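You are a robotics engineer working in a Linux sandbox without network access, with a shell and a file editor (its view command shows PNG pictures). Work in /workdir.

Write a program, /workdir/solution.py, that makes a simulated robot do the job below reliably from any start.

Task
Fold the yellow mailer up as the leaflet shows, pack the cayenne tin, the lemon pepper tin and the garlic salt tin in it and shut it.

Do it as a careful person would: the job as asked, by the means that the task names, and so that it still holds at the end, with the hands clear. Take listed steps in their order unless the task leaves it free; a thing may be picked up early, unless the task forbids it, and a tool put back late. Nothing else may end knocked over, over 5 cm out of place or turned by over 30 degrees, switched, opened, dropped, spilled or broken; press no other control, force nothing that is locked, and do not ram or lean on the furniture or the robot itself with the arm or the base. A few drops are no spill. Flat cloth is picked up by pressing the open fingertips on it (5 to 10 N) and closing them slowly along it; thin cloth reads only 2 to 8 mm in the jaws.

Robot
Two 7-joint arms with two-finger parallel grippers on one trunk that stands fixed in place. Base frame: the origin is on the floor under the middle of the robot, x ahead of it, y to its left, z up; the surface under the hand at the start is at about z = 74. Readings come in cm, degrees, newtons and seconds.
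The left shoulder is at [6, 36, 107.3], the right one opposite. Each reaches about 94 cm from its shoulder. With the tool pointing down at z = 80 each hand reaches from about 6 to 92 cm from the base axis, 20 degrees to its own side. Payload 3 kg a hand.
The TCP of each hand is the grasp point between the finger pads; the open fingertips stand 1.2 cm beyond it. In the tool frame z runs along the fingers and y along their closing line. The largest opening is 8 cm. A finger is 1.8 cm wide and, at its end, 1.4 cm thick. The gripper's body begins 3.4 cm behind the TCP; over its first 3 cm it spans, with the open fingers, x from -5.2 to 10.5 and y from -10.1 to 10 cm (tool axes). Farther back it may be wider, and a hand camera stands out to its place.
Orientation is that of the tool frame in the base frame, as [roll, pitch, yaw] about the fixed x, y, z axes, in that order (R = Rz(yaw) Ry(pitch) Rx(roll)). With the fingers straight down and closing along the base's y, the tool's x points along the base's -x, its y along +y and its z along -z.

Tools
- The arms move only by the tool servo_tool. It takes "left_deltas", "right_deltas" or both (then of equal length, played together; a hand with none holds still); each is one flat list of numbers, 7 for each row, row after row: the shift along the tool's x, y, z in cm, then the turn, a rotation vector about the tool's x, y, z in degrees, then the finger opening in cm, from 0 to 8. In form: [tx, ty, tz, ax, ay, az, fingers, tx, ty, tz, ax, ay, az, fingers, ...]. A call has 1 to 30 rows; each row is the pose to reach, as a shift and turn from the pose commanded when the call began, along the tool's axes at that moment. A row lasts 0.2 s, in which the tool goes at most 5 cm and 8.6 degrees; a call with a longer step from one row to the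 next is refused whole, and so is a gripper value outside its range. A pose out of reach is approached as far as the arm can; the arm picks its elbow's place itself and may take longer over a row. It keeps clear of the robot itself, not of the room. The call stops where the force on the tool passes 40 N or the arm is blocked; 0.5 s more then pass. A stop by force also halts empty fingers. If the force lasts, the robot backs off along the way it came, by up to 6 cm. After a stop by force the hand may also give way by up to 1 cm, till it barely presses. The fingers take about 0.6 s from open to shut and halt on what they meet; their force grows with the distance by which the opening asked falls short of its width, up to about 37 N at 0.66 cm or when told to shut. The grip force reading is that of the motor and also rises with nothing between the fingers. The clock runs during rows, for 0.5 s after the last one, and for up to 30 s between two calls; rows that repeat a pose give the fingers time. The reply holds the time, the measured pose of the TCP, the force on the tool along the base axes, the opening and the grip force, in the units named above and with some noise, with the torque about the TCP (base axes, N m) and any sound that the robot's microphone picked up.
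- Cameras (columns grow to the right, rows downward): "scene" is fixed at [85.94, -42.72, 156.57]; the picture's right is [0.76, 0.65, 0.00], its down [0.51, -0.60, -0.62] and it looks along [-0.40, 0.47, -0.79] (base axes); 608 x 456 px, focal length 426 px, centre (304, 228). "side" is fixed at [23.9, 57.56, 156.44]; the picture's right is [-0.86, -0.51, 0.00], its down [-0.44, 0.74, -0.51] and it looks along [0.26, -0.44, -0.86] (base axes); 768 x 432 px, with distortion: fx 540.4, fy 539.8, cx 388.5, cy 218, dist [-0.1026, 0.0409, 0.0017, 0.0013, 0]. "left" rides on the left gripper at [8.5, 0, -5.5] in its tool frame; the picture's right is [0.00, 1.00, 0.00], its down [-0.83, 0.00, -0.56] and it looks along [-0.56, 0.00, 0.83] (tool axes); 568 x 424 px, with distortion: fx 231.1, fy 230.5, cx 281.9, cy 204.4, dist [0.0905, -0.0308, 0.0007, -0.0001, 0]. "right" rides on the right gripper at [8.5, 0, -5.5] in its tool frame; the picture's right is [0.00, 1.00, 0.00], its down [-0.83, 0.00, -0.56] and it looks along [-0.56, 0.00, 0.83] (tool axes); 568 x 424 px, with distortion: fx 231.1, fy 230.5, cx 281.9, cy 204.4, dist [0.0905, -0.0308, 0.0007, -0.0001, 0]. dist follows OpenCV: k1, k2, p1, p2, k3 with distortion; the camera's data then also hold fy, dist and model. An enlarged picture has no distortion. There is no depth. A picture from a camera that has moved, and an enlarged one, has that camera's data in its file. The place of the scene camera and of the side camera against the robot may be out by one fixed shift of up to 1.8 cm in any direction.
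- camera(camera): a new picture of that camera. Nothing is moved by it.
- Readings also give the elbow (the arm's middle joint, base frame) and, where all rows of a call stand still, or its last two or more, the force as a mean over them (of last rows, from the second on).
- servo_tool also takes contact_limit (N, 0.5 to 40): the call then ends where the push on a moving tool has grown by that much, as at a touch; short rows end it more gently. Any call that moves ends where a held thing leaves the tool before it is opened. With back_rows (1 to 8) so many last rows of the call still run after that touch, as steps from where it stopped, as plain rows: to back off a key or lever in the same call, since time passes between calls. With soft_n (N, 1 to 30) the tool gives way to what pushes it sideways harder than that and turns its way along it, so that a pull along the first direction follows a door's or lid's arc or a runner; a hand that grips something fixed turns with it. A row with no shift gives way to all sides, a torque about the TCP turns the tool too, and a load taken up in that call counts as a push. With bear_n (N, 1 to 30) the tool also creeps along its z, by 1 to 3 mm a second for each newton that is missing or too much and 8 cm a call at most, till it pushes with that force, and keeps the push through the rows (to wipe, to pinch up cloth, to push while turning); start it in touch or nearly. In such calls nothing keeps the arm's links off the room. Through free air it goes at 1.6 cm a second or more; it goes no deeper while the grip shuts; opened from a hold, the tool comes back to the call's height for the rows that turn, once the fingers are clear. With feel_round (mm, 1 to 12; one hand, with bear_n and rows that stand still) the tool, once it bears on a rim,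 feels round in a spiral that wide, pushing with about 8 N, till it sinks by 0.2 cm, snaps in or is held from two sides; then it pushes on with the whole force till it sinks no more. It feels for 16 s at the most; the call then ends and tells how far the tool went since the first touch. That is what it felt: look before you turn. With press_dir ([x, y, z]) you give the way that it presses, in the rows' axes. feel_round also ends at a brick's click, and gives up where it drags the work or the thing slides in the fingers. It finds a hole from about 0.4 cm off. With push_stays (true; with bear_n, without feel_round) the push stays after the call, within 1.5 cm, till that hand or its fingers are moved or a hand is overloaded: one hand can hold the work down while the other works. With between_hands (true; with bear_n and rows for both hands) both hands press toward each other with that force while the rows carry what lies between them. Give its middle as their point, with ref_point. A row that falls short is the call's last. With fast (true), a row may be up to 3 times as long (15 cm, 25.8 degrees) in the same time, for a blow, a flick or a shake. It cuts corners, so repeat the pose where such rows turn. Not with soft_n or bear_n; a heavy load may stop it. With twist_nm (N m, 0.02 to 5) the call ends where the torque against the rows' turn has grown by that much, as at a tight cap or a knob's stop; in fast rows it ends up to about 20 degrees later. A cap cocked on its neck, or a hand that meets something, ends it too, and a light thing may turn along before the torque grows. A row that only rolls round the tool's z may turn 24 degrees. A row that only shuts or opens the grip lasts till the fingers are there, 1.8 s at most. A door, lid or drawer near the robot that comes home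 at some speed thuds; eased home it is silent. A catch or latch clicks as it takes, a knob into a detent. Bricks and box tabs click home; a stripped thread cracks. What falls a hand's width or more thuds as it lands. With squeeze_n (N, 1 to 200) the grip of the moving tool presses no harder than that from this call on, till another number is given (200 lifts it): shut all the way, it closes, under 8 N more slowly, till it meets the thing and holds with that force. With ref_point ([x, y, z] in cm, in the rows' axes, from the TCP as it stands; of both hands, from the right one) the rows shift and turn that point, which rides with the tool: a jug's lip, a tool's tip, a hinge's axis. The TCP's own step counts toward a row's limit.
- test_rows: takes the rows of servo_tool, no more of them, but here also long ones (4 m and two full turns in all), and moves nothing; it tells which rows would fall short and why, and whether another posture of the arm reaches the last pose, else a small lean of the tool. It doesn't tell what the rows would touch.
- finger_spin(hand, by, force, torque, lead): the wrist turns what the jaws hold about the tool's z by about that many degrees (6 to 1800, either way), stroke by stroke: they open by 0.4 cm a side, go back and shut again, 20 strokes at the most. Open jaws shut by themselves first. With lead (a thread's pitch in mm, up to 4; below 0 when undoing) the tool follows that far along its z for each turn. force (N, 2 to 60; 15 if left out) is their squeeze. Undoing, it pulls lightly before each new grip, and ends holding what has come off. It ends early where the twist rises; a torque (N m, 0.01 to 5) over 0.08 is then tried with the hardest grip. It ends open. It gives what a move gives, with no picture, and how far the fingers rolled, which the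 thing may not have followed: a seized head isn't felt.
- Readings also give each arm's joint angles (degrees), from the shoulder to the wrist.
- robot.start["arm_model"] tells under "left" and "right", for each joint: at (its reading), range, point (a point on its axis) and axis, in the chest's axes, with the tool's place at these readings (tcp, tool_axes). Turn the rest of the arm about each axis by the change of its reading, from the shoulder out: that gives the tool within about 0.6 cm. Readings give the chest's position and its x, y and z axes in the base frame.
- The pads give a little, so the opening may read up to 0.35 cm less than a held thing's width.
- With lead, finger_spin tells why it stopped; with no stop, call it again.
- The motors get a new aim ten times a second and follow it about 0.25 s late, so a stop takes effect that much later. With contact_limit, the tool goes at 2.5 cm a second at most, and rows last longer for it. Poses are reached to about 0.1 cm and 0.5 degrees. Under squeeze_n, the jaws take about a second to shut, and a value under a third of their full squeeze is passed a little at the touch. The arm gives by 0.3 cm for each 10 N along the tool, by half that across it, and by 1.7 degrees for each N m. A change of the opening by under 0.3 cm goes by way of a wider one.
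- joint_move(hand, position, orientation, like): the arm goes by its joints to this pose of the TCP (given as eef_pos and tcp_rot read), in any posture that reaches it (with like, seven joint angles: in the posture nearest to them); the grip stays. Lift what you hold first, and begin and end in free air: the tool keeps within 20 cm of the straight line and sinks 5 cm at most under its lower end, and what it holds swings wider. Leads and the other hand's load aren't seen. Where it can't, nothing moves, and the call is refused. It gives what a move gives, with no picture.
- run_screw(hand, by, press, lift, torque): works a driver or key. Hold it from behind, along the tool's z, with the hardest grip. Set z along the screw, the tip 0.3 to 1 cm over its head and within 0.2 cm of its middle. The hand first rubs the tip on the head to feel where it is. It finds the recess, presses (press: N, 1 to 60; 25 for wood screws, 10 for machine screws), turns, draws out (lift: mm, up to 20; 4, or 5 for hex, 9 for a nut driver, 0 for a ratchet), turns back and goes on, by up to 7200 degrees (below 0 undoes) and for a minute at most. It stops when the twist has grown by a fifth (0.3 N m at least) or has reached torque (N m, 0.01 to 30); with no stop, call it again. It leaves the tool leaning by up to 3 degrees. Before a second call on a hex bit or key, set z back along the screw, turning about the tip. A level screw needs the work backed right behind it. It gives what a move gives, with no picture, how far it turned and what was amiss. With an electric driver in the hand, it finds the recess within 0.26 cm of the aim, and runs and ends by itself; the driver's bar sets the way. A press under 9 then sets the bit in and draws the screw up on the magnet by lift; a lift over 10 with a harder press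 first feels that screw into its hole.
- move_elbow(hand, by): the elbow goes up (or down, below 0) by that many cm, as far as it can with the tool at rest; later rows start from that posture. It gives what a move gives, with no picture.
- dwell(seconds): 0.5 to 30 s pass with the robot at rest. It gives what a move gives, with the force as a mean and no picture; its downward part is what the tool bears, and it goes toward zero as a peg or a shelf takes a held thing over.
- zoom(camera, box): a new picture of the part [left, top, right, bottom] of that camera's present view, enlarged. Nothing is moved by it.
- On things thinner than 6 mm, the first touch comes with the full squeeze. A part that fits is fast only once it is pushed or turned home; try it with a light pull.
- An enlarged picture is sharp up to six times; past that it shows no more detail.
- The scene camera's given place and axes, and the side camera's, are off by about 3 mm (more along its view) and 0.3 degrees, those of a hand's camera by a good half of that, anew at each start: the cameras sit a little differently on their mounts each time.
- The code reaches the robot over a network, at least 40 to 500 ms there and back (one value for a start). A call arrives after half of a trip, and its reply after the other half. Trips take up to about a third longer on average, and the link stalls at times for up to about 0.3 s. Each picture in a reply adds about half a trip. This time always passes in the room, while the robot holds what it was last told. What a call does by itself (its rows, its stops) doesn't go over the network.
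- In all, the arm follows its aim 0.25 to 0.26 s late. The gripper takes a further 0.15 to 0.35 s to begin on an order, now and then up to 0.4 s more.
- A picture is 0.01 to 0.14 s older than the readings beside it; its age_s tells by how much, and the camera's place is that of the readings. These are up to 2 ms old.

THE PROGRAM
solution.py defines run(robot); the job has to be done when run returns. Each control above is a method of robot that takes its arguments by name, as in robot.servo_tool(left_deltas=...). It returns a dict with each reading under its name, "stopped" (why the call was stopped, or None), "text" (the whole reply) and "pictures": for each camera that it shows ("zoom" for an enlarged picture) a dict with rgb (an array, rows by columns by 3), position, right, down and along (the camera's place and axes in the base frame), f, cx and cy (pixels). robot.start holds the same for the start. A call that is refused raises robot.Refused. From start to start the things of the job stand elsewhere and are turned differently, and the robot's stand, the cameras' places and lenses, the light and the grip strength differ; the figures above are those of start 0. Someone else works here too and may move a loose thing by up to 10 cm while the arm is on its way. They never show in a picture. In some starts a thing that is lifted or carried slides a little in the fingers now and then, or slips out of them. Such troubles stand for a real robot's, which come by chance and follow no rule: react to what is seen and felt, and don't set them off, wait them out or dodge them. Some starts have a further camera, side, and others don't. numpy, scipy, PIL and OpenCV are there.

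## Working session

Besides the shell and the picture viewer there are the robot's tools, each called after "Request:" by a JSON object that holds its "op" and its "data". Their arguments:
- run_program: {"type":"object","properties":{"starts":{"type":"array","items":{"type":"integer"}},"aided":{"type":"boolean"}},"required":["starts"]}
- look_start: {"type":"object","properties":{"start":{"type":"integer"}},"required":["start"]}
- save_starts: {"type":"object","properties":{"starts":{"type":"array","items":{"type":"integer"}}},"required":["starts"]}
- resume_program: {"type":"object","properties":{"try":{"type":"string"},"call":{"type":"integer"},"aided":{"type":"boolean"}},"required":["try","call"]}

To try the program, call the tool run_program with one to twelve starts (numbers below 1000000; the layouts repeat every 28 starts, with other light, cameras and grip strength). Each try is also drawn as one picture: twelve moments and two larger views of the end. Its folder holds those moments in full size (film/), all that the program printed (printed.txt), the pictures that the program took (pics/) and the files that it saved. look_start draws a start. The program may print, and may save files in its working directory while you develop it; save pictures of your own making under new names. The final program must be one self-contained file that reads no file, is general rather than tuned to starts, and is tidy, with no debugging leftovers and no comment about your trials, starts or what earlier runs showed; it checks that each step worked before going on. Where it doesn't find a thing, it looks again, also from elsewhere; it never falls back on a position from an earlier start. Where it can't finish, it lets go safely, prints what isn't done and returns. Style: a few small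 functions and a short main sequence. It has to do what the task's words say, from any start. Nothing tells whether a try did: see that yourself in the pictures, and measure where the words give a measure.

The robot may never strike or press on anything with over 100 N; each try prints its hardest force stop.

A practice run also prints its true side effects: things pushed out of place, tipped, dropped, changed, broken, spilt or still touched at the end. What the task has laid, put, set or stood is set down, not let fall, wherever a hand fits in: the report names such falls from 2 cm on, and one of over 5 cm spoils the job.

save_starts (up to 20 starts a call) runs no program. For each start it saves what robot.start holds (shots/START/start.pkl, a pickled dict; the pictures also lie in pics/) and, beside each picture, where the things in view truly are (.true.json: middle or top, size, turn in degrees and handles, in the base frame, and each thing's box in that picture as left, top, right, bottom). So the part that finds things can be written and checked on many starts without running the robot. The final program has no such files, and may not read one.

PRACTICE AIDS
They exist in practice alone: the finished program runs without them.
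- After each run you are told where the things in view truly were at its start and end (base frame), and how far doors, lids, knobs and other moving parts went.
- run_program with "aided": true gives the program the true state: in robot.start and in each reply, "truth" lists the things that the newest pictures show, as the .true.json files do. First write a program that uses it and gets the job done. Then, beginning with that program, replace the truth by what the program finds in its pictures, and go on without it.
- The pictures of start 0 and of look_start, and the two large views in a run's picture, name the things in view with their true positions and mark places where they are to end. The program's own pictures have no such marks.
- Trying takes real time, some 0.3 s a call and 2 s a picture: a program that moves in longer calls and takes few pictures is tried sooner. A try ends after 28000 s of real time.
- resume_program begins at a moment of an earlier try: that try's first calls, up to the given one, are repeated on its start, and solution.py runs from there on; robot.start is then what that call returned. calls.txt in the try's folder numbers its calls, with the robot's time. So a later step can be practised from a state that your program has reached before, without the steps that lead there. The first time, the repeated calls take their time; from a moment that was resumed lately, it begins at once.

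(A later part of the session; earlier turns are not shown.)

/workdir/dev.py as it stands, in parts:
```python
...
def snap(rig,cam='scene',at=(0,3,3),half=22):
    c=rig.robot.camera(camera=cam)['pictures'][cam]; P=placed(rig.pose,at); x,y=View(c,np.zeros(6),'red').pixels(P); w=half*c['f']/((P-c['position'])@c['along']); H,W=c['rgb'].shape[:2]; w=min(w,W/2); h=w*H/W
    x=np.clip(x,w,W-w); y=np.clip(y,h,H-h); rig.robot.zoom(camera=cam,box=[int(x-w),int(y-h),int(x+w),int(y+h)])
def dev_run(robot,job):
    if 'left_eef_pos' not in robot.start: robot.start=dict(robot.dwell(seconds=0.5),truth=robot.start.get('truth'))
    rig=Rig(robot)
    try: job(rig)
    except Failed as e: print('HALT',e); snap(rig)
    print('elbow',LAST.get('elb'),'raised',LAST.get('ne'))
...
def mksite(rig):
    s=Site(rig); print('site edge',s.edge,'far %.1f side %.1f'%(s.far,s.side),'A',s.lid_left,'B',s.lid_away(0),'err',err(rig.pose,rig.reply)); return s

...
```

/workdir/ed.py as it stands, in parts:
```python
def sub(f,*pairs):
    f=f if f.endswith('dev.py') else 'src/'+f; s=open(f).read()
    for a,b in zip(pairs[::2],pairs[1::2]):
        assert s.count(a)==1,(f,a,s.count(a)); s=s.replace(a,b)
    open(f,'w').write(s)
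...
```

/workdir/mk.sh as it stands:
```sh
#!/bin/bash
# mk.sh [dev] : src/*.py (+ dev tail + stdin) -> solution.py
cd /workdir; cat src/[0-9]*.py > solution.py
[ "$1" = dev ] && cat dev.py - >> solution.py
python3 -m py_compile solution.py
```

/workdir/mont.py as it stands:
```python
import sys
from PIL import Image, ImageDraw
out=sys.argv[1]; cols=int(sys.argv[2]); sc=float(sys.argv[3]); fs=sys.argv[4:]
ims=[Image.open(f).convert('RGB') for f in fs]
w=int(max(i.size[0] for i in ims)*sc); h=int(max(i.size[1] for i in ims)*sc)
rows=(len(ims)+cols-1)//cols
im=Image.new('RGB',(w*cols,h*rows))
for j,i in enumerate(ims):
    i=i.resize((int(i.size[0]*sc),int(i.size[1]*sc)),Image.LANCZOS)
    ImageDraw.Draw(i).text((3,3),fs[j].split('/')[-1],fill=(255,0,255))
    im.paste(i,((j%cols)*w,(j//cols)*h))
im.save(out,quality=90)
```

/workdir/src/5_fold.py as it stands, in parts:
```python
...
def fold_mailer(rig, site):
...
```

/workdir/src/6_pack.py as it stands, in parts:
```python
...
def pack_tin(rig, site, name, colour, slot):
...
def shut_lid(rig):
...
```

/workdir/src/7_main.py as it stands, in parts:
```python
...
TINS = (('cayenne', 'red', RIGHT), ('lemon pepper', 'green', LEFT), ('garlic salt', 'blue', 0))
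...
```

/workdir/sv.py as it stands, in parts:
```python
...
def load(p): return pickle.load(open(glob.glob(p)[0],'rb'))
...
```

```bash
cd /workdir; cat src/5_fold.py src/6_pack.py src/7_main.py
```

```text
# ---------------------------------------------------------------- holding the mailer

def wall_grip(side, rock=0, lean=90, wall=None):
    """The grip on the front wall, with the mailer rocked back on its back crease by `rock`."""
    crease = BACK_CREASE + 10.3 * ray(-Y, rock) + 6.5 * side * X
    return to(crease + 3.7 * ray(-Y, lean if wall is None else wall),
              tilted(hand(90 - 90 * side, 22), -90, 90 - lean))


def hem_grip(side):
    return to(vec(9.48 * side, -2, 3.8), hand(-90, 25))


def perch(arm):
    """Wait beside the mailer, with a view of its front and of this side."""
    arm.go(to((15 * arm.side, -8, 17), hand(-90 + 55 * arm.side), 8))


def pinch(arm, grip, opening, approach=7):
    """Come in along the fingers and shut them; tell whether there is card between them."""
    tip, axes, _ = grip
    arm.go(to(tip - approach * axes[:, 2], axes, opening))
    return arm.go(to(tip), step=2) and 0.12 < arm.grip(0) < 1.4


def let_go(arm):
    arm.go(to(arm.aimed[0] + 0.05 * Z, opening=3), hold=3)
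    arm.back_out(7)


def take_hold(arm, grip, model):
    """Take the mailer in this grip and press it to the table; the other hand lets go of it."""
    other = arm.rig.arms[-arm.side]
    for _ in range(3):
        if pinch(arm, grip, 3.5):
            if other.push:
                let_go(other)
                perch(other)
            arm.press(8)
            return
        let_go(arm)
        perch(arm)
        look(arm, model)
    raise Failed('the mailer could not be taken hold of')


def carry(holder, goal):
    """Slide the held mailer over the table to the pose `goal`."""
    rig = holder.rig
    tip, axes = holder.aimed
    change = vec(*(goal - rig.pose)[:2], wrap(goal[2] - rig.pose[2]))
    poses = [rig.pose + share * change for share in np.linspace(0, 1, 3 + int(abs(change[2]) / 6))]
    holder.go(*[to(placed(pose, tip) + (0.1 - TABLE) * Z, turned(Z, pose[2]) @ axes) for pose in poses],
              frame=ROOM, step=2)
    rig.pose = goal
    holder.press(8)


def bring(holder, goal, grip, model):
    """Carry the mailer to `goal` and see that it is there, still held as it should be."""
    other = holder.rig.arms[-holder.side]
    for _ in range(4):
        carry(holder, goal)
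        perch(other)
        look(other, model)
        if holder.width < 0.12 or np.linalg.norm(holder.tip - grip[0]) > 1.2:
            let_go(holder)
            look(other, model)
            take_hold(holder, grip, model)
        if apart(holder.rig.pose, goal) < 2:
            return
    raise Failed('the mailer would not come along')


# ---------------------------------------------------------------- back and front walls

def poke(crease, outward, angle, radius, lean):
    """The fingertips against the outside of a panel that stands at this angle."""
    normal, axes = ray(outward, angle - 90), hand(heading(outward), lean)
    return to(crease + radius * ray(outward, angle) + 0.14 * normal + corner(axes, normal), axes)


def prop(crease, outward, angle, radius, lean, depth):
    """The fingers' side under a panel's free edge, with their tips `depth` past that edge."""
    axes = hand(heading(outward), lean)
    edge = crease + radius * ray(outward, angle) + 0.14 * ray(outward, angle - 90)
    return to(edge + 0.9 * axes[:, 0] + depth * axes[:, 2], axes)


def pin_blank(rig):
    """Press the blank's floor down with the right hand; tell whether it lay where it was seen."""
    rig.move({rig.left: [to((0, 27.8, 12), hand(90), 4)], rig.right: [to((-1, -2, 12), hand(-93, 24), 6)]})
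    if look(rig.left, BLANK) > 1:
        return False
    rig.right.go(to((-1, -2, 1.3)))
    rig.right.press(13)
    return look(rig.left, BLANK) < 1


def curl_lid(arm):
    """Lift the tuck flap's edge by friction, so that it keeps a gap for a finger."""
    def rim(angle):
        radius = 21.15 - 0.015 * angle - 0.0016 * max(angle - 16, 0) ** 2
        return radius * ray(Y, angle) + 0.14 * ray(Y, angle - 90)

    arm.go(to((0, 27.8, 0.8)))
    arm.go(to((0, 27.5, 0.03)), step=0.2)
    for _ in range(12):
        arm.shift(-0.07 * Y, hold=1)
        if arm.force[1] > 5:
            break
    start = arm.aimed[0] - rim(0)
    arm.go(*[to(start + rim(angle)) for angle in np.linspace(0, 31, 9)[1:]], hold=8)
    arm.go(to(arm.aimed[0] + 2.5 * Y), to((0, 28.5, 5), hand(90, 20)), to((0, 28.5, 0.6)),
           to((0, 27.1, 0.6)), step=2)


def crease_back(arm):
    """Raise the lid from under its edge, then bend the back wall well past upright."""
    def under_lid(wall, lid, radius, lean):
        return poke(BACK_CREASE + 5.91 * ray(Y, wall), Y, wall + lid, radius, lean)

    arm.go(*[prop(BACK_CREASE, Y, angle, 21.35, lean, depth) for angle, lean, depth in (
        (7, 27, 1.4), (10, 35, 2), (15, 42, 2.3), (22, 48, 2.3), (30, 50, 2.3), (45, 50, 2.3))],
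           *[under_lid(wall, 28, 12.5, 50) for wall in (35, 55, 80)], under_lid(72, 24, 8, 45),
           to((0, 12, 7)), to((0, 11, 4.2), hand(90, 42)), step=1.5)
    arm.go(*[poke(BACK_CREASE, Y, *place) for place in (
        (72, 5.2, 42), (90, 5.4, 44), (105, 5.3, 44), (122, 5.1, 42), (138, 4.7, 38), (149, 4.4, 35))], step=0.7)
    for _ in range(8):
        if heading((arm.tip - BACK_CREASE)[1:]) > 142.3 or np.linalg.norm(arm.force) > 22:
            break
        arm.shift(-0.2 * ray(Y, 70), hold=1)
    arm.rig.dwell(6)
    resisted = np.linalg.norm(arm.force) > 2.5
    arm.go(*[poke(BACK_CREASE, Y, angle, 4.6, lean) for angle, lean in (
        (140, 35), (130, 38), (110, 43), (90, 43), (70, 42))],
           to((0, 20, 6)), to((0, 24, 24), hand(90, 10), 0), step=2)
    return resisted


def fold_back_wall(rig, site):
    for _ in range(5):
        bring_lid_left(rig, site)
        done = calibrate(rig) and pin_blank(rig)
        if done:
            curl_lid(rig.left)
            done = crease_back(rig.left)
        rig.right.go(to(rig.right.tip + Z), to((-1, -14, 12), hand(-93, 15)), step=2)
        if done:
            return
        overlook(rig)
    raise Failed('the back wall would not fold')


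def fold_front_wall(rig):
    """Rock the mailer back by its lid, take the raised front wall and bend it down on its crease."""
    left, right = rig.left, rig.right

    def lid(angle, radius, lean):
        return to(BACK_CREASE + radius * ray(Y, angle), tilted(hand(180), 90, lean))

    for _ in range(4):
        look(right, BACK_UP)
        tip, axes, _ = lid(62, 18.6, 40)
        left.go(to(tip - 7 * axes[:, 2], axes, 8))
        if look(right, BACK_UP) > 1:
            continue
        left.go(to(tip), to(opening=3.5), hold=2)
        left.go(lid(52, 18.6, 42), lid(40, 18.6, 44), lid(26, 18.8, 44), lid(12, 19.3, 42), step=1)
        held = pinch(right, wall_grip(RIGHT, 38, 58, wall=38), 8, approach=8)
        if not held:
            let_go(right)
            right.go(to((-1, -14, 12), hand(-93, 15)))
        left.go(to(opening=8), to(left.aimed[0] + [0, 4, 4]), to((0, 30, 22), hand(180)))
        if held:
            right.go(*[wall_grip(RIGHT, rock, lean) for rock, lean in (
                (32, 58), (22, 62), (12, 68), (4, 75), (0, 82), (0, 90), (0, 98))], step=0.7, turn=3, hold=8)
            right.go(wall_grip(RIGHT), turn=2)
            return
    raise Failed('the front wall would not fold')


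# ---------------------------------------------------------------- ears and side walls

def ear_point(side, end, angle, axes):
    """The fingertips on the outside of the ear at the front (-1) or back (1) end."""
    wall, radius, height = (90, 3.3, 3.2) if end < 0 else (
        84, np.interp(angle, [50, 110], [3.9, 2.9]), np.interp(angle, [30, 90], [3.0, 2.6]))
    up, inward = ray(end * Y, wall), ray(end * Y, wall + 90)
    normal = side * sin(angle) * X - cos(angle) * inward
    point = (vec(9.5 * side, 5.15 * end, 0.14) + radius * (side * cos(angle) * X + sin(angle) * inward)
             + 0.14 * normal + corner(axes, normal))
    return point + up * (height - point[2]) / up[2]


def fold_ears(arm):
    side = arm.side
    for end, most, lean, gap in ((-1, 132, 20, 0.9), (1, 150, 30, 1.9 if side == LEFT else 1.6)):
        axes = hand(-90 + 45 * side, lean)
        start = ear_point(side, end, 0, axes) + end * gap * Y
        beside = start + 4 * side * X
        arm.go(to(beside + 8 * Z * (end < 0), axes, 0), to(beside), to(start))
        arm.go(*[to(ear_point(side, end, angle, axes)) for angle in np.linspace(0, most, 16)], step=1, hold=2)
        arm.go(*[to(ear_point(side, end, angle, axes)) for angle in range(most, 60, -20)],
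               to((17 * side, 0, 3.2)), step=1)


def stand_back_wall(arm):
    """Press on the folded back ear's slanted corner, which draws the back wall upright."""
    def over(wall):
        return BACK_CREASE + vec(10.2 * arm.side, -0.9, 0) + 4.75 * ray(Y, wall) + 3.55 * ray(Y, wall + 90)

    arm.go(to((17 * arm.side, 1, 8)), to(over(68) + 1.2 * Z, hand(-90), 0))
    arm.go(*[to(over(wall)) for wall in (76, 82, 89)], step=0.3, hold=2)
    arm.shift(vec(0, -0.7, 2), step=1)


def raise_side(arm):
    """Tip the mailer so that a finger gets under this side wall, and push the wall up."""
    rig, outward = arm.rig, arm.side * X
    holder, crease = rig.arms[-arm.side], vec(9.82 * arm.side, -2, 0.14)
    tip, axes = holder.aimed

    def tipped(angle):
        roll = turned(Y, -arm.side * angle)
        return to(roll @ (tip + 14.3 * outward) - 14.3 * outward + 0.2 * Z, roll @ axes)

    arm.go(to(vec(0, -2.5, 8) + 27 * outward, hand(heading(outward), 32), 0))
    rig.move({holder: [tipped(13)], arm: [to(vec(0, -2, 5.2) + 26 * outward)]}, turn=3)
    arm.shift(-5 * outward, step=1)
    rig.move({holder: [tipped(0)], arm: [prop(crease, outward, 36, 12.25, 35, 2)]}, turn=2)
    holder.press(9)
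    arm.go(prop(crease, outward, 45, 12.2, 48, 2.2),
           *[poke(crease, outward, angle, 11, 45) for angle in (45, 55, 68)], step=1)


def roll_hem(arm):
    """Open the fingers astride the raised wall, and roll its inner half over the ears."""
    outward = arm.side * X

    def astride(point, normal, lean, opening, share=1):
        axes = tilted(hand(heading(outward) - 90 * share * arm.side), heading(outward), lean)
        across = ray(outward, -lean)
        offset = (opening / 2 + 0.7 + 0.7 * np.clip(4 * across @ normal, -1, 1)) * across
        return to(point + (offset if opening else corner(axes, normal)), axes, opening)

    def on_inner(angle):
        normal = ray(outward, angle)
        return (vec(0, -1, 6.06) + 9.82 * outward + 0.68 * ray(outward, 90 + angle / 2)
                + 4.1 * ray(outward, 90 + angle) + 0.14 * normal), normal

    def pinched(angle):
        point, normal = on_inner(angle)
        lean = 0.28 * (180 - angle)
        return astride(point, normal, lean, (10 - point @ outward) / cos(lean))

    normal = ray(outward, -20)
    point = vec(0, -1, 0.14) + 9.82 * outward + 10.8 * ray(outward, 70) + 0.14 * normal
    arm.go(*[astride(point, normal, lean, 0, share) for share, lean in ((0.33, 40), (0.66, 35), (1, 30))])
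    arm.go(*[astride(point, normal, 30, opening) for opening in (1.5, 3, 4.5, 6)], step=0.4)
    arm.go(*[astride(*on_inner(angle), lean, opening) for angle, lean, opening in (
        (-10, 30, 6), (0, 30, 6), (20, 30, 6), (40, 30, 6), (60, 30, 5.6), (75, 28, 5.6), (90, 25, 5.6))], step=1)
    arm.go(*[pinched(angle) for angle in (105, 120, 135, 148)], step=0.4)


def latch_hem(arm):
    """Bear on the rolled wall with the palm, work it down, and pinch its tab into the slot."""
    def at(u, z, opening=None):
        return to((u * arm.side, -1, z), hand(-90), opening)

    clicks = arm.rig.clicks
    for _ in range(3):
        arm.go(at(8.45, 2.3, 3.1), step=0.3, hold=2)
        arm.go(to(), hold=10, bear_n=25)
        for _ in range(6):
            if arm.tip[2] < 1.62:
                break
            arm.go(*[to(opening=opening) for opening in 4 * (4.5, 4.5, 4.5, 3.1, 3.1, 3.1)], bear_n=25)
        arm.go(at(8.5, 2.2, 3.1))
        arm.go(at(9.1, 2.25, 1.9), at(9.5, 2.35, 0), step=0.2, hold=4, squeeze_n=200)
        arm.go(to(), hold=3, squeeze_n=10)
        arm.go(to(), hold=24, bear_n=25)
        arm.go(at(9.5, 2.1))
        latched = arm.width < 1.2 and arm.rig.clicks > clicks
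        arm.grip(2.5, squeeze_n=200)
        if latched:
            arm.go(at(9.5, 9), step=1)
            return
    raise Failed(f'the {arm.name} inner wall did not latch')


def fold_side(arm):
    fold_ears(arm)
    if arm.side == LEFT:
        stand_back_wall(arm)
    raise_side(arm)
    roll_hem(arm)
    latch_hem(arm)


# ---------------------------------------------------------------- the lid's flaps

def on_lid(back, u, along, off):
    """A point `along` the open lid and `off` its inside, with the lid `back` from upright."""
    return BACK_CREASE + 5.91 * ray(Y, 84) + u * X + along * ray(Y, 90 - back) + off * ray(Y, 180 - back)


def fold_wing(arm, back):
    """Sweep the wing over onto the lid, and push on till the lid leans far back."""
    def at(u, along, off, back=back):
        return to(on_lid(back, u * arm.side, along, off), hand(-90 + 70 * arm.side, 40), 0)

    arm.go(at(19, 5, 2), at(17.5, 4.2, -2), at(14.2, 4.2, -2))
    arm.go(at(13.5, 4.2, 1), at(12.3, 4.3, 3.5), at(10, 4.5, 5), at(7.5, 4.5, 4.4), at(6, 4.5, 2.2),
           at(5.5, 4.5, 1.3), step=0.8)
    for pushed in (45, 53, 60, 66, 72):
        arm.go(at(5.5, 4.5, 1.3, pushed), step=0.4)
        if np.linalg.norm(arm.force) > 10:
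            break
    arm.go(at(6, 4.5, 2.6, pushed - 6), at(7.5, 4.5, 4.4, 50), at(12, 5, 5, 45), at(17, 6, 5), step=1.2)


def fold_tuck(arm):
    def at(back, tuck):
        return to(on_lid(back, 4.5 * arm.side, 9.96 + 2.4 * cos(tuck), 2.4 * sin(tuck)),
                  tilted(hand(90 - 90 * arm.side), 90, back - tuck))

    arm.go(to((16 * arm.side, 8, 24)))
    for back in (42, 32, 52):
        if pinch(arm, to(at(back, 0)[0], at(back, 25)[1]), 7, approach=5):
            arm.go(at(50, 45), at(58, 70), at(62, 95), step=0.8, turn=5, hold=3)
            arm.go(at(54, 72), at(45, 55), turn=5)
            arm.grip(4)
            arm.back_out(6)
            return
        let_go(arm)
    raise Failed('the tuck flap could not be taken hold of')


def fold_mailer(rig, site):
    left, right = rig.left, rig.right
    fold_back_wall(rig, site)
    fold_front_wall(rig)
    bring(right, site.lid_away(2), wall_grip(RIGHT), BOTH_UP)
    fold_side(left)
    left.go(to((-14, -5, 12)))
    take_hold(left, wall_grip(LEFT), ONE_HEM)
    bring(left, site.lid_away(7), wall_grip(LEFT), ONE_HEM)
    fold_side(right)
    fold_wing(right, 37)
    take_hold(right, hem_grip(RIGHT), BOX)
    bring(right, site.lid_away(0), hem_grip(RIGHT), BOX)
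    fold_wing(left, 42)
    fold_tuck(left)
    let_go(right)


# ---------------------------------------------------------------- packing

def tin_edges(height):
    return flat_edges((3.9, 2.45), (-3.9, 2.45), (-3.9, -2.45), (3.9, -2.45), (3.9, 2.45), height=height)


def grid(xs, ys, height):
    x, y = np.meshgrid(np.arange(*xs, 0.5), np.arange(*ys, 0.5))
    return np.stack([x, y, 0 * x + height], -1)


def spot_tin(rig, site, colour):
    """The rough pose of the tin of this colour, seen from high up."""
    points = grid((site.edge + 1, 88), (-50, site.side + 20), 2)
    for place in ((44, -20, 28), (42, 2, 30), (58, -20, 28)):
        rig.right.go(to(place, hand(180), 7), frame=ROOM)
        view = rig.right.view(colour)
        share = cv2.blur(np.maximum(view.at(placed(ROOM, points)), 0), (13, 13))
        if share.max() > 0.2:
            x, y, _ = points.reshape(-1, 3)[share.argmax()]
            return search(view, tin_edges(2), vec(x, y, 0), 2.5, 90, 0.5)
    raise Failed(f'the {colour} tin is not to be seen')


def facing_robot(tin):
    """The same tin pose, with its x axis pointing where the right hand's camera has room."""
    return vec(*tin[:2], wrap(2 * (tin[2] + 150)) / 2 - 150)


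def pick_tin(rig, tin, colour):
    """Look at the tin from right above, take it by its long sides, and lift it a little."""
    arm = rig.right
    for _ in range(3):
        tin = facing_robot(tin)
        arm.go(to((-5.7, 0, 12), hand(0, -20), 7), frame=tin)
        view = arm.view(colour)
        on_board = view.for_colour('teal').at(placed(tin, grid((-5, 5.1), (-4, 4.1), 0.8))).max(0).mean() > 0.3
        floor = 0.8 * on_board
        seen = locate(view, tin_edges(floor + 1.6), tin, reach=8, turn=90, least=2.5)
        if seen is None:
            return False
        moved, tin = np.hypot(*(seen - tin)[:2]), facing_robot(seen)
        if moved < 1.5:
            break
    arm.go(to((0, 0, 4.5), hand(0)), frame=tin)
    if arm.go(to((0, 0, floor + 0.7)), frame=tin, step=0.5, contact_limit=5) and 4.4 < arm.grip(0) < 5.2:
        return arm.go(to((0, 0, 4.6)), frame=tin, carrying=True) and arm.width > 4.4
    arm.grip(7)
    return False


def watch_box(rig):
    """Look at the open box from its left, out of the right hand's way."""
    rig.left.go(to((-24, -7, 19), hand(-150, 10), 8))
    return look(rig.left, BOX)


def stow_tin(rig, slot, colour):
    """Carry the held tin low to the box, lift it over the wall and set it down in its slot."""
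    arm = rig.right
    if not arm.go(to((19, 0.4, 4.6), hand(-90)), carrying=True):
        return False
    watch_box(rig)
    arm.view(colour)
    axes, tip = tilted(hand(-90), 90 + 90 * slot, 19 * abs(slot)), vec(4.9 * slot, 0.4, 1.95)
    above = to((4.2 * slot, 0.4, 9.5), axes)
    if not arm.go(to((19, 0.4, 4.6)), to((17, 0.4, 9.5)), above, to(tip + [-0.3 * slot, 0, 4]), carrying=True):
        return False
    arm.go(to(tip + [-0.3 * slot, 0, 2]), to(tip), step=0.5, contact_limit=6)
    arm.grip(5.4)
    arm.go(to(arm.aimed[0] + [-0.6 * slot, 0, 1.5]), above, step=1.5)
    return True


def in_box(rig, colour):
    """Look down into the box: does the tin of this colour lie in it?"""
    rig.right.go(to((2, 1, 14), hand(-90, -8), 7))
    inside = rig.right.view(colour).at(placed(rig.pose, grid((-8.5, 8.6), (-4.5, 4.6), 1.9)))
    return (inside > 0.3).sum() * 0.25 > 8


def pack_tin(rig, site, name, colour, slot):
    arm = rig.right
    for _ in range(8):
        tin = spot_tin(rig, site, colour)
        watch_box(rig)
        dropped_in = np.all(np.abs(seen_from(rig.pose, placed(tin, (0, 0, 0)))[:2]) < [9, 5])
        if (dropped_in or pick_tin(rig, tin, colour) and stow_tin(rig, slot, colour)) and in_box(rig, colour):
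            return
        arm.grip(7)
        arm.go(to((*arm.tip[:2], max(arm.tip[2], 14))))
    raise Failed(f'the {name} tin could not be packed')


# ---------------------------------------------------------------- shutting

def lid_point(angle, along):
    """A point on the lid's outside, with the lid `angle` up from shut."""
    return BACK_CREASE + 5.91 * ray(Y, 89) + along * ray(-Y, angle) + 0.14 * ray(-Y, angle + 90)


def hold_down(rig):
    """Bear on the right wall's outer rim with both fingers, out of the lid's way."""
    arm, axes = rig.right, hand(0, 34)
    rim = vec(9.96, -0.3, 6.2) + 0.1 * axes[:, 0]
    for _ in range(4):
        watch_box(rig)
        arm.go(to((16, -0.3, 16), axes, 6.5), to(rim + 2 * Z))
        if watch_box(rig) < 0.6:
            arm.go(to(rim + 0.4 * Z))
            arm.press(29)
            if watch_box(rig) < 0.8:
                return
        arm.go(to((16, -0.3, 16)))
    raise Failed('the box could not be held down')


def swing_lid(arm):
    """Push the lid forward from behind, then turn the hand so that it can open along the lid."""
    def behind(angle, axes, along, u=-3, gap=0):
        normal = ray(-Y, angle + 90)
        return to(lid_point(angle, along) + gap * normal + corner(axes, normal) + u * X, axes, 0)

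    axes = hand(-90, -14)
    start = behind(128, axes, 9.6, gap=1.5)[0] + Y
    arm.go(to((-20, 0, 27)), to((-8, 8, 27), axes, 0), to(start + 10 * Z), to(start))
    arm.go(*[behind(angle, axes, 9) for angle in (120, 105, 90, 70, 55, 42)], step=0.8)
    arm.go(*[behind(42, tilted(hand(camera), 90, lean), along, u) for camera, lean, along, u in (
        (-90, 30, 8.2, -3), (-90, 42, 7.4, -3), (-135, 42, 7, -2), (-180, 42, 7, 1.5))], step=0.8, turn=7)


def tuck_in(arm):
    """With one finger on the lid, bend the tuck flap under with the other and press the lid home."""
    def on_top(angle, along, lean, opening):
        across = ray(Y, lean)
        back = opening / 2 + 0.7 - 0.7 * np.clip((angle + lean) / 10, -1, 1)
        return to(lid_point(angle, along) - back * across + 1.5 * X, tilted(hand(180), -90, lean), opening)

    def astride(angle, bend, down, along):
        flap = (lid_point(angle, 9.96) - 0.14 * ray(-Y, angle + 90) + down * ray(-Y, angle - bend)
                + 0.14 * ray(-Y, angle - bend + 90))
        span = lid_point(angle, along) - flap
        return on_top(angle, along, heading(span[1:]), np.linalg.norm(span))

    arm.go(*[on_top(42, 6.5, -44, opening) for opening in (1.5, 3, 4.5, 6, 6.6)], step=0.5)
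    for place in ((42, 45, 3.8, 6.5), (42, 60, 3.7, 6.4), (42, 75, 3.6, 6.2), (41, 90, 3.4, 5.9),
                  (40, 102, 3.3, 5.6), (37, 110, 3.2, 5.2), (31, 110, 3.1, 4.6), (26, 108, 2.7, 4.5),
                  (21, 104, 2.1, 4.5), (16, 99, 1.6, 4.5)):
        arm.go(astride(*place), step=0.3, turn=4)
    for angle, along in ((14, 4.7), (6, 5), (0, 5), (-4, 5)):
        arm.go(on_top(angle, along, 0, 6.9), step=0.3)
    arm.shift(4 * Z, step=0.5)


def is_shut(rig):
    rig.left.go(to((-12, 0, 20)))
    rig.right.shift(vec(3, 0, 5), step=1)
    rig.right.go(to((24, -4, 20), hand(-60)))
    rig.dwell(3)
    watch_box(rig)
    return True


def shut_lid(rig):
    for _ in range(3):
        hold_down(rig)
        swing_lid(rig.left)
        tuck_in(rig.left)
        if is_shut(rig):
            return
    raise Failed('the lid would not stay shut')


# ---------------------------------------------------------------- the job

TINS = (('cayenne', 'red', RIGHT), ('lemon pepper', 'green', LEFT), ('garlic salt', 'blue', 0))


def stand_clear(rig):
    """Open both hands and lift them straight up."""
    for arm in rig.arms.values():
        try:
            arm.grip(min(arm.width + 2.5, 8), squeeze_n=200)
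            arm.go(to((*arm.tip[:2], max(arm.tip[2], 25))), step=2)
        except (Failed, rig.robot.Refused) as error:
            print(f'The {arm.name} hand could not be drawn back: {error}.')


def run(robot):
    rig = Rig(robot)
    undone = ['fold the mailer'] + [f'pack the {name} tin' for name, _, _ in TINS] + ['shut the lid']
    try:
        site = Site(rig)
        fold_mailer(rig, site)
        undone.pop(0)
        for tin in TINS:
            pack_tin(rig, site, *tin)
            undone.pop(0)
        shut_lid(rig)
        print('The mailer is folded, packed and shut.')
    except (Failed, robot.Refused) as error:
        print(f'Stopped: {error}. Not done: {", ".join(undone)}.')
        stand_clear(rig)
```

```bash
cd /workdir; cat dev.py ed.py sv.py last.sh
```

```text
# ======== dev
import sys, pickle, traceback
np.set_printoptions(suppress=True,precision=2,linewidth=200)
SHOWN={}; VERB=set(); LAST={}; CALL0=[0]
def truth_pose(r):
    th={t['name'].replace('yellow mailer','').strip():t for t in r.get('truth') or []}
    if '' not in th: return None
    loc={'front wall':(0,-5.15),'back wall':(0,5.15),'left outer wall':(-9.82,0),'right outer wall':(9.82,0)}
    a=[(0,0)];q=[th['']['centre'][:2]]
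    for n,p in loc.items():
        if n in th: a.append(p); q.append(th[n]['pivot'][:2])
    for s,sg in (('left',-1),('right',1)):
        if s+' wall top' in th and s+' outer wall' in th and abs(th[s+' outer wall']['now'])<3: a.append((15.74*sg,0)); q.append(th[s+' wall top']['pivot'][:2])
    if len(a)<2: return vec(*q[0],th['']['yaw'])
    a=np.array(a,float)@[1,1j]; q=np.array(q)@[1,1j]; e=np.sum((q-q.mean())*np.conj(a-a.mean())); e/=abs(e); o=q.mean()-e*a.mean()
    return vec(o.real,o.imag,np.degrees(np.angle(e)))
def angles(r,tol=2.5):
    o=[]
    for t in r.get('truth') or []:
        if 'now' in t:
            k=''.join(w[0] for w in t['name'].split()[2:])+('' if 'wing' not in t['name'] else 'g')
            if abs(SHOWN.get(k,0)-t['now'])>tol: o.append('%s=%d'%(k,round(t['now']))); SHOWN[k]=t['now']
        elif t['name']=='yellow mailer' and t['tilt']>2: o.append('tilt%d'%t['tilt'])
    return ' '.join(sorted(o))
def where():
    st=[f for f in traceback.extract_stack() if f.filename==__file__ or 'solution' in f.filename]
    st=[f for f in st if f.name not in ('where','_view','_move','move','go','play','_play','shift','grip','back_out','press','run','job','_look','look','<lambda>','w','attempt','<listcomp>')]
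    return (st[-1].name,st[-1].lineno) if st else ('job',0)
def N(rig): return rig.robot._n-1+CALL0[0]
def state(rig,arms):
    o=[]
    for a in arms:
        d=a.tip-a.aimed[0]
        o.append(a.name[0].upper()+str(np.round(a.tip,2))+(f' d{d}' if np.abs(d).max()>0.25 else '')+(f' F{np.round(a.force,1)}' if np.abs(a.force).max()>2 else '')+(f' g{a.width}' if abs(a.width-a.aim[2])>0.1 else ''))
    t=truth_pose(rig.reply)
    if t is not None and apart(t,LAST.get('t',t*0))>0.35: LAST['t']=t; o.append('M%s'%np.round(t,1))
    return ' '.join(o)+' '+angles(rig.reply)
play0=Rig.play
def _play(rig,rows,options):
    r=play0(rig,rows,options); w=where()
    extra=[l[:170] for l in rig.reply['text'].split('\n') if not l.startswith(('left_','right_','chest','time','stops so','hardest press')) and 'joints allow' not in l and l.strip()]
    LAST['elb']=min(LAST.get('elb',(0,)),(rig.reply['right_elbow'][1],w[0]))
    if rig.reply['right_elbow'][1]<-39: extra.append('ELB%.0f'%rig.reply['right_elbow'][1])
    if extra or w[0] in VERB or 'all' in VERB: print(f'[{N(rig)}] {w[0]}:{w[1]}',state(rig,rows),*extra,*([np.round(a.read('joint angles')).astype(int) for a in rows] if r[0] and 'reach' in r[0] else []))
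    return r
Rig.play=_play
view0=Arm.view
def _view(arm,colour='yellow'):
    rb=arm.rig.robot
    class Spy:
        def camera(s,**k): LAST['r']=rb.camera(**k); return LAST['r']
    arm.rig.robot=Spy(); v=view0(arm,colour); arm.rig.robot=rb; r=LAST['r']
    if r.get('truth') is not None:
        pickle.dump(dict(picture=v.picture,fix=arm.fix,truth=r['truth'],tp=truth_pose(r),guess=arm.rig.pose,where=where(),hidden=v.hidden,colour=colour,tip=arm.measured()),open('v%03d_%s.pkl'%(N(arm.rig),where()[0]),'wb'))
    return v
Arm.view=_view
def err(pose,r=None):
    t=truth_pose(r or LAST['r'])
    if t is None or pose is None: return pose
    return np.r_[seen_from(t,placed(pose,(0,0,0)))[:2],wrap(pose[2]-t[2])]
look0=look; CHEAT=[False]
def _look(arm,model,*a,**k):
    w=where(); rig=arm.rig; before=rig.pose
    if CHEAT[0]:
        v=arm.view(); p=locate(v,model,rig.pose); t=truth_pose(LAST['r'])
        if t is None: t=rig.pose
        print(f'[{N(rig)}] {w[0]} look{arm.name[0]} (cheat) err',err(p),round(refine(v,model,t)[1]),angles(LAST['r'])); rig.pose=t; return apart(t,before)
    m=look0(arm,model,*a,**k); print(f'[{N(rig)}] {w[0]} look{arm.name[0]} moved {m:.2f} err',err(rig.pose),angles(LAST['r'])); return m
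look=_look
def traced(name):
    f=globals()[name]
    def w(*a,**k):
        rig=a[0] if isinstance(a[0],Rig) else a[0].rig
        try: r=f(*a,**k)
        except Failed as e: print(f'[{N(rig)}] {name} FAILED {e}',angles(rig.reply)); raise
        print(f"[{N(rig)}] {name} t={rig.reply['time']:.0f}",'' if r is None else r,angles(rig.reply),tins(rig) if 'tin' in name else ''); return r
    globals()[name]=w
def snap(rig,cam='scene',at=(0,3,3),half=22):
    c=rig.robot.camera(camera=cam)['pictures'][cam]; P=placed(rig.pose,at); x,y=View(c,np.zeros(6),'red').pixels(P); w=half*c['f']/((P-c['position'])@c['along']); H,W=c['rgb'].shape[:2]; w=min(w,W/2); h=w*H/W
    x=np.clip(x,w,W-w); y=np.clip(y,h,H-h); rig.robot.zoom(camera=cam,box=[int(x-w),int(y-h),int(x+w),int(y+h)])
def dev_run(robot,job):
    if 'left_eef_pos' not in robot.start: robot.start=dict(robot.dwell(seconds=0.5),truth=robot.start.get('truth'))
    rig=Rig(robot)
    try: job(rig)
    except Failed as e: print('HALT',e); snap(rig)
    print('elbow',LAST.get('elb'),'raised',LAST.get('ne'))
for n in 'slide_blank calibrate curl_lid crease_back fold_front_wall take_hold fold_ears stand_back_wall raise_side roll_hem latch_hem fold_wing fold_tuck spot_tin pick_tin stow_tin in_box hold_down swing_lid tuck_in is_shut'.split(): traced(n)
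def mksite(rig):
    s=Site(rig); print('site edge',s.edge,'far %.1f side %.1f'%(s.far,s.side),'A',s.lid_left,'B',s.lid_away(0),'err',err(rig.pose,rig.reply)); return s

def tins(rig):
    o=[]; tp=truth_pose(rig.reply); tp=rig.pose if tp is None else tp
    for t in rig.reply.get('truth') or []:
        if t['name'].endswith(' tin') and np.abs(vec(*t['centre'])-LAST.get(t['name'],0)).max()>0.25:
            LAST[t['name']]=vec(*t['centre']); o.append('%s%s/%d/%d'%(t['name'][0],seen_from(tp,t['centre']).round(1),wrap(t['yaw']-tp[2]),t['tilt']))
    return ' '.join(o)
me0=Arm.mind_elbow
def _me(a):
    r=a.rig.reply; me0(a); LAST['ne']=LAST.get('ne',0)+(r is not a.rig.reply)
Arm.mind_elbow=_me
def resumed(rig,call,fixL=None,fixR=None,edge=34,far=78,side=22):
    CALL0[0]=call; t=truth_pose(rig.robot.start)
    if t is None: t=truth_pose(rig.robot.camera(camera='scene'))
    rig.pose=t
    if fixL is not None: rig.left.fix=vec(*fixL); rig.right.fix=vec(*fixR)
    s=Site.__new__(Site); s.edge,s.far,s.side=edge,far,side; return s
def sub(f,*pairs):
    f=f if f.endswith('dev.py') else 'src/'+f; s=open(f).read()
    for a,b in zip(pairs[::2],pairs[1::2]):
        assert s.count(a)==1,(f,a,s.count(a)); s=s.replace(a,b)
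    open(f,'w').write(s)
def cut(f,start,end,new):
    f='src/'+f; s=open(f).read(); a=s.index(start); b=s.index(end,a) if end else len(s); open(f,'w').write(s[:a]+new+s[b:])
import glob,sys,pickle
for f in sorted(glob.glob('src/[0-9]*.py')): exec(open(f).read())
np.set_printoptions(precision=2,suppress=True,linewidth=170)
def draw(d,model,pose=None,sc=1.4,colour='yellow'):
    V=View(d['picture'],d['fix'],colour); im=cv2.resize(d['picture']['rgb'][:,:,::-1],None,fx=sc,fy=sc,interpolation=cv2.INTER_CUBIC); pose=d['tp'] if pose is None else pose
    for p in V.pixels(placed(pose,model[:,0])): cv2.circle(im,tuple(((p+0.5)*sc).astype(int).tolist()),1,(0,0,255),-1)
    for p in match(V,model,pose,0.4)[1]: cv2.circle(im,tuple(((p+0.5)*sc).astype(int).tolist()),1,(255,0,0),-1)
    return im
def grid(ims,cols=2,out='pics/a.jpg'):
    ims=list(ims)+[ims[0]*0]*(-len(ims)%cols); cv2.imwrite(out,np.vstack([np.hstack(ims[i:i+cols]) for i in range(0,len(ims),cols)]))
def load(p): return pickle.load(open(glob.glob(p)[0],'rb'))
if __name__=='__main__':
    r=sys.argv[1]; grid([draw(load(f'runs/{r}*/v{a.split(":")[0]}*.pkl'),globals()[a.split(':')[1]]) for a in sys.argv[2:]])
#!/bin/bash
# last.sh N cols scale : montage of the last N program pictures of the newest run
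d=$(ls -d runs/* | tail -1); python3 mont.py pics/b.jpg ${2:-2} ${3:-1} $(ls $d/pics/*.png | grep -v '/000_' | tail -${1:-2})
```

```bash
cd /workdir; python3 - <<'E'
from ed import *
sub('dev.py',"extra.append('ELB%.0f'%rig.reply['right_elbow'][1])","extra.append('ELB%s %s'%(np.round(rig.reply['right_elbow']),np.round(rig.reply['right_joint angles']).astype(int)))")
E
cat > full.txt <<'E'
def job(rig):
    site=mksite(rig); fold_mailer(rig,site)
    print('FIX',rig.left.fix.tolist(),rig.right.fix.tolist())
    for t in TINS: pack_tin(rig,site,*t)
    shut_lid(rig); snap(rig); print('DONE',rig.reply['time'])
def run(robot): dev_run(robot,job)
E
./mk.sh dev < full.txt; grep -n ELB runs/083*/printed.txt | head; ls runs/083*/ | head -50
```

```text
22:[55] pinch:604 R[ 9.52 -9.83 14.97] M[ 50.3  23.4 -19. ] bw=73 tilt42 ELB-42
41:[115] raise_side:810 R[27.   -2.55  8.03] M[ 50.   29.  -90.1] l=-32 ELB-43
42:[116] raise_side:811 L[-7.6  -5.15  5.43] g0.28 R[25.95 -2.01  5.2 ] M[ 50.   29.4 -89.7] fw=84 tilt14 ELB-41
calls.txt
film
film.png
pics
printed.txt
solution.py
v002__view.pkl
v003__view.pkl
v010__view.pkl
v012__view.pkl
v013__view.pkl
v015__view.pkl
v016__view.pkl
v018__view.pkl
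v019__view.pkl
v021__view.pkl
v024__view.pkl
v050__view.pkl
v052__view.pkl
v064__view.pkl
v108__view.pkl
v152__view.pkl
```

Request:
{"op": "run_program", "data": {"starts": [8], "aided": true}}

```text
start 8: the program ran to its end; ended at 457 s after 181 calls; force stops 0; side effects: none; picture: runs/085_start8/film.png
truly, at the start (base frame, cm): yellow mailer middle [47.9, 16.0, 74.2], turned -79.0 degrees; cayenne tin middle [47.6, -27.7, 75.6], turned 11.0 degrees; yellow mailer inside top [48.3, 16.1, 74.3], turned -79.0 degrees; lemon pepper tin middle [46.5, -19.2, 75.7], turned 6.0 degrees; garlic salt tin middle [45.3, -10.8, 75.7], turned 12.0 degrees; yellow mailer left lid wing middle [61.6, 29.7, 74.2], turned to 0.0 degrees (shut 90.0, open 0.0); yellow mailer lid middle [63.7, 19.1, 74.2], turned to -0.0 degrees (shut 90.0, open 0.0); yellow mailer tuck flap middle [71.1, 20.5, 74.2], turned to 0.0 degrees (shut 90.0, open 0.0); yellow mailer back wall middle [55.9, 17.6, 74.2], turned to -0.0 degrees (shut 90.0, open 0.0); yellow mailer left back ear middle [53.5, 29.1, 74.2], turned to 0.0 degrees (shut 90.0, open 0.0); yellow mailer right lid wing middle [65.8, 8.4, 74.2], turned to 0.0 degrees (shut 90.0, open 0.0); yellow mailer left outer wall middle [45.5, 28.6, 74.2], turned to -0.0 degrees (shut 90.0, open 0.0); yellow mailer leaflet middle [89.5, 22.3, 87.3], turned -81.0 degrees; yellow mailer right back ear middle [58.0, 6.0, 74.2], turned to -0.0 degrees (shut 90.0, open 0.0); yellow mailer left wall top middle [44.8, 31.8, 74.2], turned to -0.0 degrees (shut 90.0, open 0.0); yellow mailer left inner wall middle [44.2, 34.9, 74.2], turned to -0.0 degrees (shut 90.0, open 0.0)
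truly, at the end (base frame, cm): yellow mailer middle [50.0, 22.1, 74.1], turned -90.0 degrees; cayenne tin middle [47.6, -27.6, 75.6], turned 11.0 degrees; yellow mailer inside top [50.4, 22.2, 74.3], turned -90.0 degrees; lemon pepper tin middle [46.5, -19.2, 75.6], turned 6.0 degrees; garlic salt tin middle [45.3, -10.8, 75.6], turned 12.0 degrees; small teal board middle [46.5, -19.2, 74.4], turned 8.0 degrees; yellow mailer left wall top middle [50.0, 31.7, 80.1], turned to 86.8 degrees (shut 90.0, open 0.0); yellow mailer left front ear middle [46.9, 31.7, 77.1], turned to 89.4 degrees (shut 90.0, open 0.0); yellow mailer left lid wing middle [57.5, 30.6, 85.2], turned to 98.4 degrees (shut 90.0, open 0.0); yellow mailer left outer wall middle [50.0, 32.0, 77.1], turned to 89.5 degrees (shut 90.0, open 0.0); yellow mailer left inner wall middle [50.0, 31.3, 77.2], turned to 92.5 degrees (shut 90.0, open 0.0); yellow mailer left back ear middle [53.2, 31.7, 77.2], turned to 89.4 degrees (shut 90.0, open 0.0); yellow mailer front wall middle [44.7, 22.1, 77.1], turned to 87.3 degrees (shut 90.0, open 0.0); yellow mailer lid middle [59.1, 22.2, 83.8], turned to -33.6 degrees (shut 90.0, open 0.0); yellow mailer tuck flap middle [61.9, 22.2, 90.2], turned to 48.1 degrees (shut 90.0, open 0.0); yellow mailer back wall middle [55.5, 22.2, 77.1], turned to 83.2 degrees (shut 90.0, open 0.0)
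truly, parts that move: yellow mailer left lid wing turns from 90 (shut) to 0 (open) degrees: 0 at the start, -1.5 to 172 on the way, 98.4 at the end; yellow mailer lid turns from 90 (shut) to 0 (open) degrees: -0 at the start, -61.7 to 30.3 on the way, -33.6 at the end; yellow mailer tuck flap turns from 90 (shut) to 0 (open) degrees: 0 at the start, -0.4 to 93.6 on the way, 48.1 at the end; yellow mailer back wall turns from 90 (shut) to 0 (open) degrees: -0 at the start, -0 to 143.1 on the way, 83.2 at the end; yellow mailer left back ear turns from 90 (shut) to 0 (open) degrees: 0 at the start, -18.7 to 144.4 on the way, 89.4 at the end; yellow mailer right lid wing turns from 90 (shut) to 0 (open) degrees: 0 at the start, -5.8 to 172 on the way, 98.3 at the end; yellow mailer left outer wall turns from 90 (shut) to 0 (open) degrees: -0 at the start, -0 to 90.4 on the way, 89.5 at the end; yellow mailer right back ear turns from 90 (shut) to 0 (open) degrees: -0 at the start, -18.7 to 147 on the way, 89.4 at the end
 0.   0.06] 
[51] fold_front_wall lookr moved 0.02 err [0.02 0.01 0.04] 
[54] pinch:611 R[ 9.37 -9.75 14.85] M[ 50.3  23.4 -19.4] bw=73 tilt43 ELB[ 36. -39. 120.] [ -21   59   64  108  -24   33 -124]
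[60] fold_front_wall t=139  bw=69 fw=89 
[64] bring lookl moved 0.28 err [ 0.07  0.07 -0.04] 
[70] fold_ears t=169  lbe=76 lfe=82 
[73] stand_back_wall t=177   
[79] raise_side t=192  lbe=80 lfe=87 liw=6 low=62 lwt=7 
[83] roll_hem t=205  bw=74 lbe=90 liw=89 low=89 lwt=57 
[94] latch_hem:871 L[-9.51 -0.96  1.57] d[-0.01 -0.05  0.69] F[-0.4 -3.  23. ] g0.92 M[ 50.3  24.  -90.3] bw=83 liw=92 lwt=89 heard: click
[97] latch_hem t=271   
[105] take_hold t=288   
[109] bring lookr moved 0.19 err [-0.    0.11 -0.07] 
[115] fold_ears t=315  rbe=78 rfe=80 
[122] raise_side t=331  rbe=84 rfe=87 riw=6 row=62 rwt=7 
[126] roll_hem:852 R[ 8.47 -0.9   3.21] g2.93 M[ 50.   29.2 -90.3] rbe=90 rfe=90 riw=54 row=90 rwt=91 stopped in row 10 (right hand): the held thing left the tool; the commanded pose is now the measured one
[127] roll_hem t=344   
[130] latch_hem:868 R[ 8.65 -1.16  1.61] riw=64 stopped in row 1 (right hand): the held thing left the tool; the commanded pose is now the measured one
[134] latch_hem:871 R[ 9.43 -0.81  1.56] d[ 0.07 -0.08  0.7 ] F[ 4.9 -5.2 23.3] g0.94 riw=90 heard: click
[137] latch_hem t=367   
[145] fold_wing t=387  rlwg=98 
[152] take_hold t=403  l=-33 
[156] bring lookl moved 0.31 err [ 0.01  0.15 -0.21] 
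[164] fold_wing t=426  llwg=98 
[172] fold_tuck t=444  tf=48 
FIX [0.03276184241749785, 0.011240129429773312, 0.10883783788686695, 0.201562822927745, -0.008838449521334685, 0.21246774133875848] [-0.03896004752574386, 0.12465971337363436, 0.04056764887008203, 0.02015773515113116, 0.012204709146280223, -0.09155473127487582]
[176] spot_tin t=450 [ 47.5 -27.5  10. ] rwt=88 c[49.8 -2.4  1.6]/100/0 l[41.4 -3.5  1.6]/95/0 g[33.  -4.7  1.6]/101/0
[178] watch_box lookl moved 0.14 err [-0.02  0.06 -0.24] 
[179] pick_tin:981 R[47.7   1.92 14.68] M[ 50.   22.1 -89.9]  the right forearm leant on something, up to 71 N stopped in row 5 (right hand): the arm was blocked; the commanded pose is now the measured one ELB[ 22. -44. 134.] [ 131  -25 -118  128  -24   61   22]
[179] pick_tin FAILED a move was stopped: stopped in row 5 (right hand): the arm was blocked; the commanded pose is now the measured one 
HALT a move was stopped: stopped in row 5 (right hand): the arm was blocked; the commanded pose is now the measured one
elbow (-43.66, 'pick_tin') raised 3
```

```bash
cd /workdir; head -c 1500 runs/085*/calls.txt; echo; tail -12 runs/085*/calls.txt | cut -c1-200; grep -n elbow runs/085*/calls.txt | cut -c1-200; cat fk.py; python3 - <<'E'
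import pickle,numpy as np
s=pickle.load(open('shots/0/start.pkl','rb'))
m=s['arm_model']['right']
print(m if not isinstance(m,dict) else {k:v for k,v in m.items()})
E
```

```text
1 2.1 s servo_tool
2 2.3 s camera
3 4.2 s camera
4 7.5 s servo_tool
5 9.2 s servo_tool
6 20.7 s servo_tool
7 23.2 s servo_tool
8 24.6 s servo_tool
9 27.7 s servo_tool
10 27.9 s camera
11 31.9 s servo_tool
12 32.2 s camera
13 32.5 s camera
14 37.8 s servo_tool
15 38.1 s camera
16 38.5 s camera
17 40.1 s move_elbow
18 43.2 s servo_tool
19 43.5 s camera
20 43.8 s camera
21 45.8 s servo_tool
22 46.1 s camera
23 48.1 s servo_tool
24 50.5 s servo_tool
25 50.7 s camera
26 52.6 s servo_tool
27 54.4 s servo_tool
28 55.5 s servo_tool
29 56.7 s servo_tool
30 57.8 s servo_tool
31 59.0 s servo_tool
32 60.1 s servo_tool
33 61.2 s servo_tool
34 62.4 s servo_tool
35 63.5 s servo_tool
36 64.7 s servo_tool
37 65.8 s servo_tool
38 69.8 s servo_tool
39 72.5 s servo_tool
40 79.2 s servo_tool
41 81.6 s servo_tool
42 86.0 s servo_tool
43 87.2 s servo_tool
44 88.3 s servo_tool
45 89.4 s servo_tool
46 96.1 s dwell
47 101.4 s servo_tool
48 104.0 s servo_tool
49 104.3 s camera
50 108.4 s servo_tool
51 108.6 s camera
52 111.3 s servo_tool
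53 115.7 s servo_tool
54 120.4 s servo_tool
55 123.0 s move_elbow
56 125.2 s servo_tool
57 127.8 s servo_tool
58 130.9 s servo_tool
59 137.5 s servo_tool
60 139.3 s servo_tool
61 142.9 s servo_tool
62 145.4 s servo_tool
63 147.5 s servo_tool
64 147.7 s camera
65 150.4 s servo_tool
66 155.0 s servo_tool
67 158.3 s servo_tool
68 160.2 s servo_tool
69 165.2 s servo_tool
70 169.1 s servo_tool
71 172.2 s servo_tool
72 175.8 s servo_tool
73 177.1 s servo_tool
74 181.1 s serv
170 439.8 s servo_tool
171 442.1 s servo_tool
172 443.6 s servo_tool
173 445.6 s servo_tool
174 447.2 s servo_tool
175 450.1 s servo_tool
176 450.3 s camera
177 452.7 s servo_tool
178 453.0 s camera
179 455.8 s servo_tool
180 456.0 s camera
181 456.4 s zoom
17:17 40.1 s move_elbow
55:55 123.0 s move_elbow
117:117 319.2 s move_elbow
import numpy as np, pickle
from scipy.spatial.transform import Rotation as Ro
AM=pickle.load(open('/workdir/shots/25/start.pkl','rb'))['arm_model']
def fk(h,q,am=AM):
    m=am[h]; R=np.eye(3); t=np.array([0,0,107.3]); P=[];Ax=[]
    for p,a,q0,qq in zip(m['point'],m['axis'],m['at'],q):
        p=np.array(p);a=np.array(a)/np.linalg.norm(a); P.append(R@p+t); Ax.append(R@a)
        r=Ro.from_rotvec(a*np.radians(qq-q0)).as_matrix(); t=t+R@(p-r@p); R=R@r
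    return np.array(P),np.array(Ax),R@m['tcp']+t,R@np.array(m['tool_axes']).T
A=np.array
Q0={'left':A([5.,10,2,115,0,52,6]),'right':A([15.,5,5,120,0,53,17])}
def ik(h,tip,R,q=None,n=60):
    q=(Q0[h] if q is None else q).astype(float).copy(); rg=A(AM[h]['range'])
    tgt=A(tip)-1.2*R[:,2]
    for i in range(n):
        P,Ax,t,Rc=fk(h,q); e=np.r_[tgt-t,20*Ro.from_matrix(R@Rc.T).as_rotvec()]
        if np.abs(e).max()<0.01: break
        J=np.vstack([np.cross(Ax,t-P).T,20*Ax.T]); d=J.T@np.linalg.solve(J@J.T+4*np.eye(6),e)
        d*=min(1,0.25/np.abs(d).max()); q+=np.degrees(d); q[:6]=np.clip(q[:6],rg[:6,0],rg[:6,1])
    q[6]=(q[6]+225)%360-225
    return q,np.abs(e).max()
def spheres(h,q):
    P,Ax,t,R=fk(h,q); W=P[5]; y=Ax[5]*(-1 if h=='left' else 1); f=Ax[4]*np.sign(Ax[4]@(W-P[3])); x,yy,z=R.T; tip=t+1.2*z
    caps=[(P[3]-5*Ax[3],P[3]+5*Ax[3],6.5),(W-36*f,W-23*f,6),(W-22*f+4*y,W-5*f+8.5*y,4),(W,W+8.5*y,5.2),(W,tip-21.9*z,5),(tip-26*z,tip-14*z,4.8),
      (tip-14*z,tip-14*z+6*yy,3.2),(tip-7.6*z-7.5*yy,tip-7.6*z+7.5*yy,3),(tip-7.3*z+9*x,tip-12*z+4*x,1.9),(tip-1.2*z,tip-5*z,1.2),(tip-8*z-3.6*x,tip-8*z-3*x,1.6)]
    return A([[*(a+(b-a)*s),r] for a,b,r in caps for s in np.linspace(0,1,6)])
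def gap(ql,qr):
    a,b=spheres('left',ql)[:42],spheres('right',qr)[:42]
    d=np.linalg.norm(a[:,None,:3]-b[None,:,:3],axis=2)-a[:,None,3]-b[None,:,3]; i=np.unravel_index(d.argmin(),d.shape); return float(round(d.min(),1)),int(i[0]//6),int(i[1]//6)
def check(frame,L,Rr):
    from lib0 import rot,Z
    M=rot(Z,frame[2]); o=A([frame[0],frame[1],74.])
    (ql,el),(qr,er)=ik('left',o+M@A(L[0],float),M@L[1]),ik('right',o+M@A(Rr[0],float),M@Rr[1])
    return gap(ql,qr),float(round(el,1)),float(round(er,1)),ql.round().astype(int),qr.round().astype(int)
{'at': [6.32, -16.12, 7.45, 146.13, 2.7, 49.89, 11.71], 'range': [[-164.0, 164.0], [-99.0, 99.0], [-164.0, 164.0], [6.0, 174.0], [-164.0, 164.0], [-33.0, 179.0], [-209.0, 119.0]], 'point': [[6.0, -36.0, 0.0], [6.0, -36.0, 0.0], [-2.72, -36.97, 30.36], [4.97, -35.04, 32.63], [38.85, -27.61, 14.19], [38.85, -27.61, 14.19], [47.46, -25.82, 3.49]], 'axis': [[0.0, 0.0, 1.0], [-0.11, 0.9939, 0.0], [-0.276, -0.0306, 0.9607], [-0.2328, 0.9719, -0.036], [0.7489, 0.1556, -0.6442], [-0.2033, 0.9791, 0.0], [0.0, 0.0, -1.0]], 'slides': [False, False, False, False, False, False, False], 'tcp': [47.46, -25.82, -6.51], 'tool_axes': [[-1.0, -0.0004, 0.0], [-0.0004, 1.0, 0.0], [0.0, 0.0, -1.0]]}
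```

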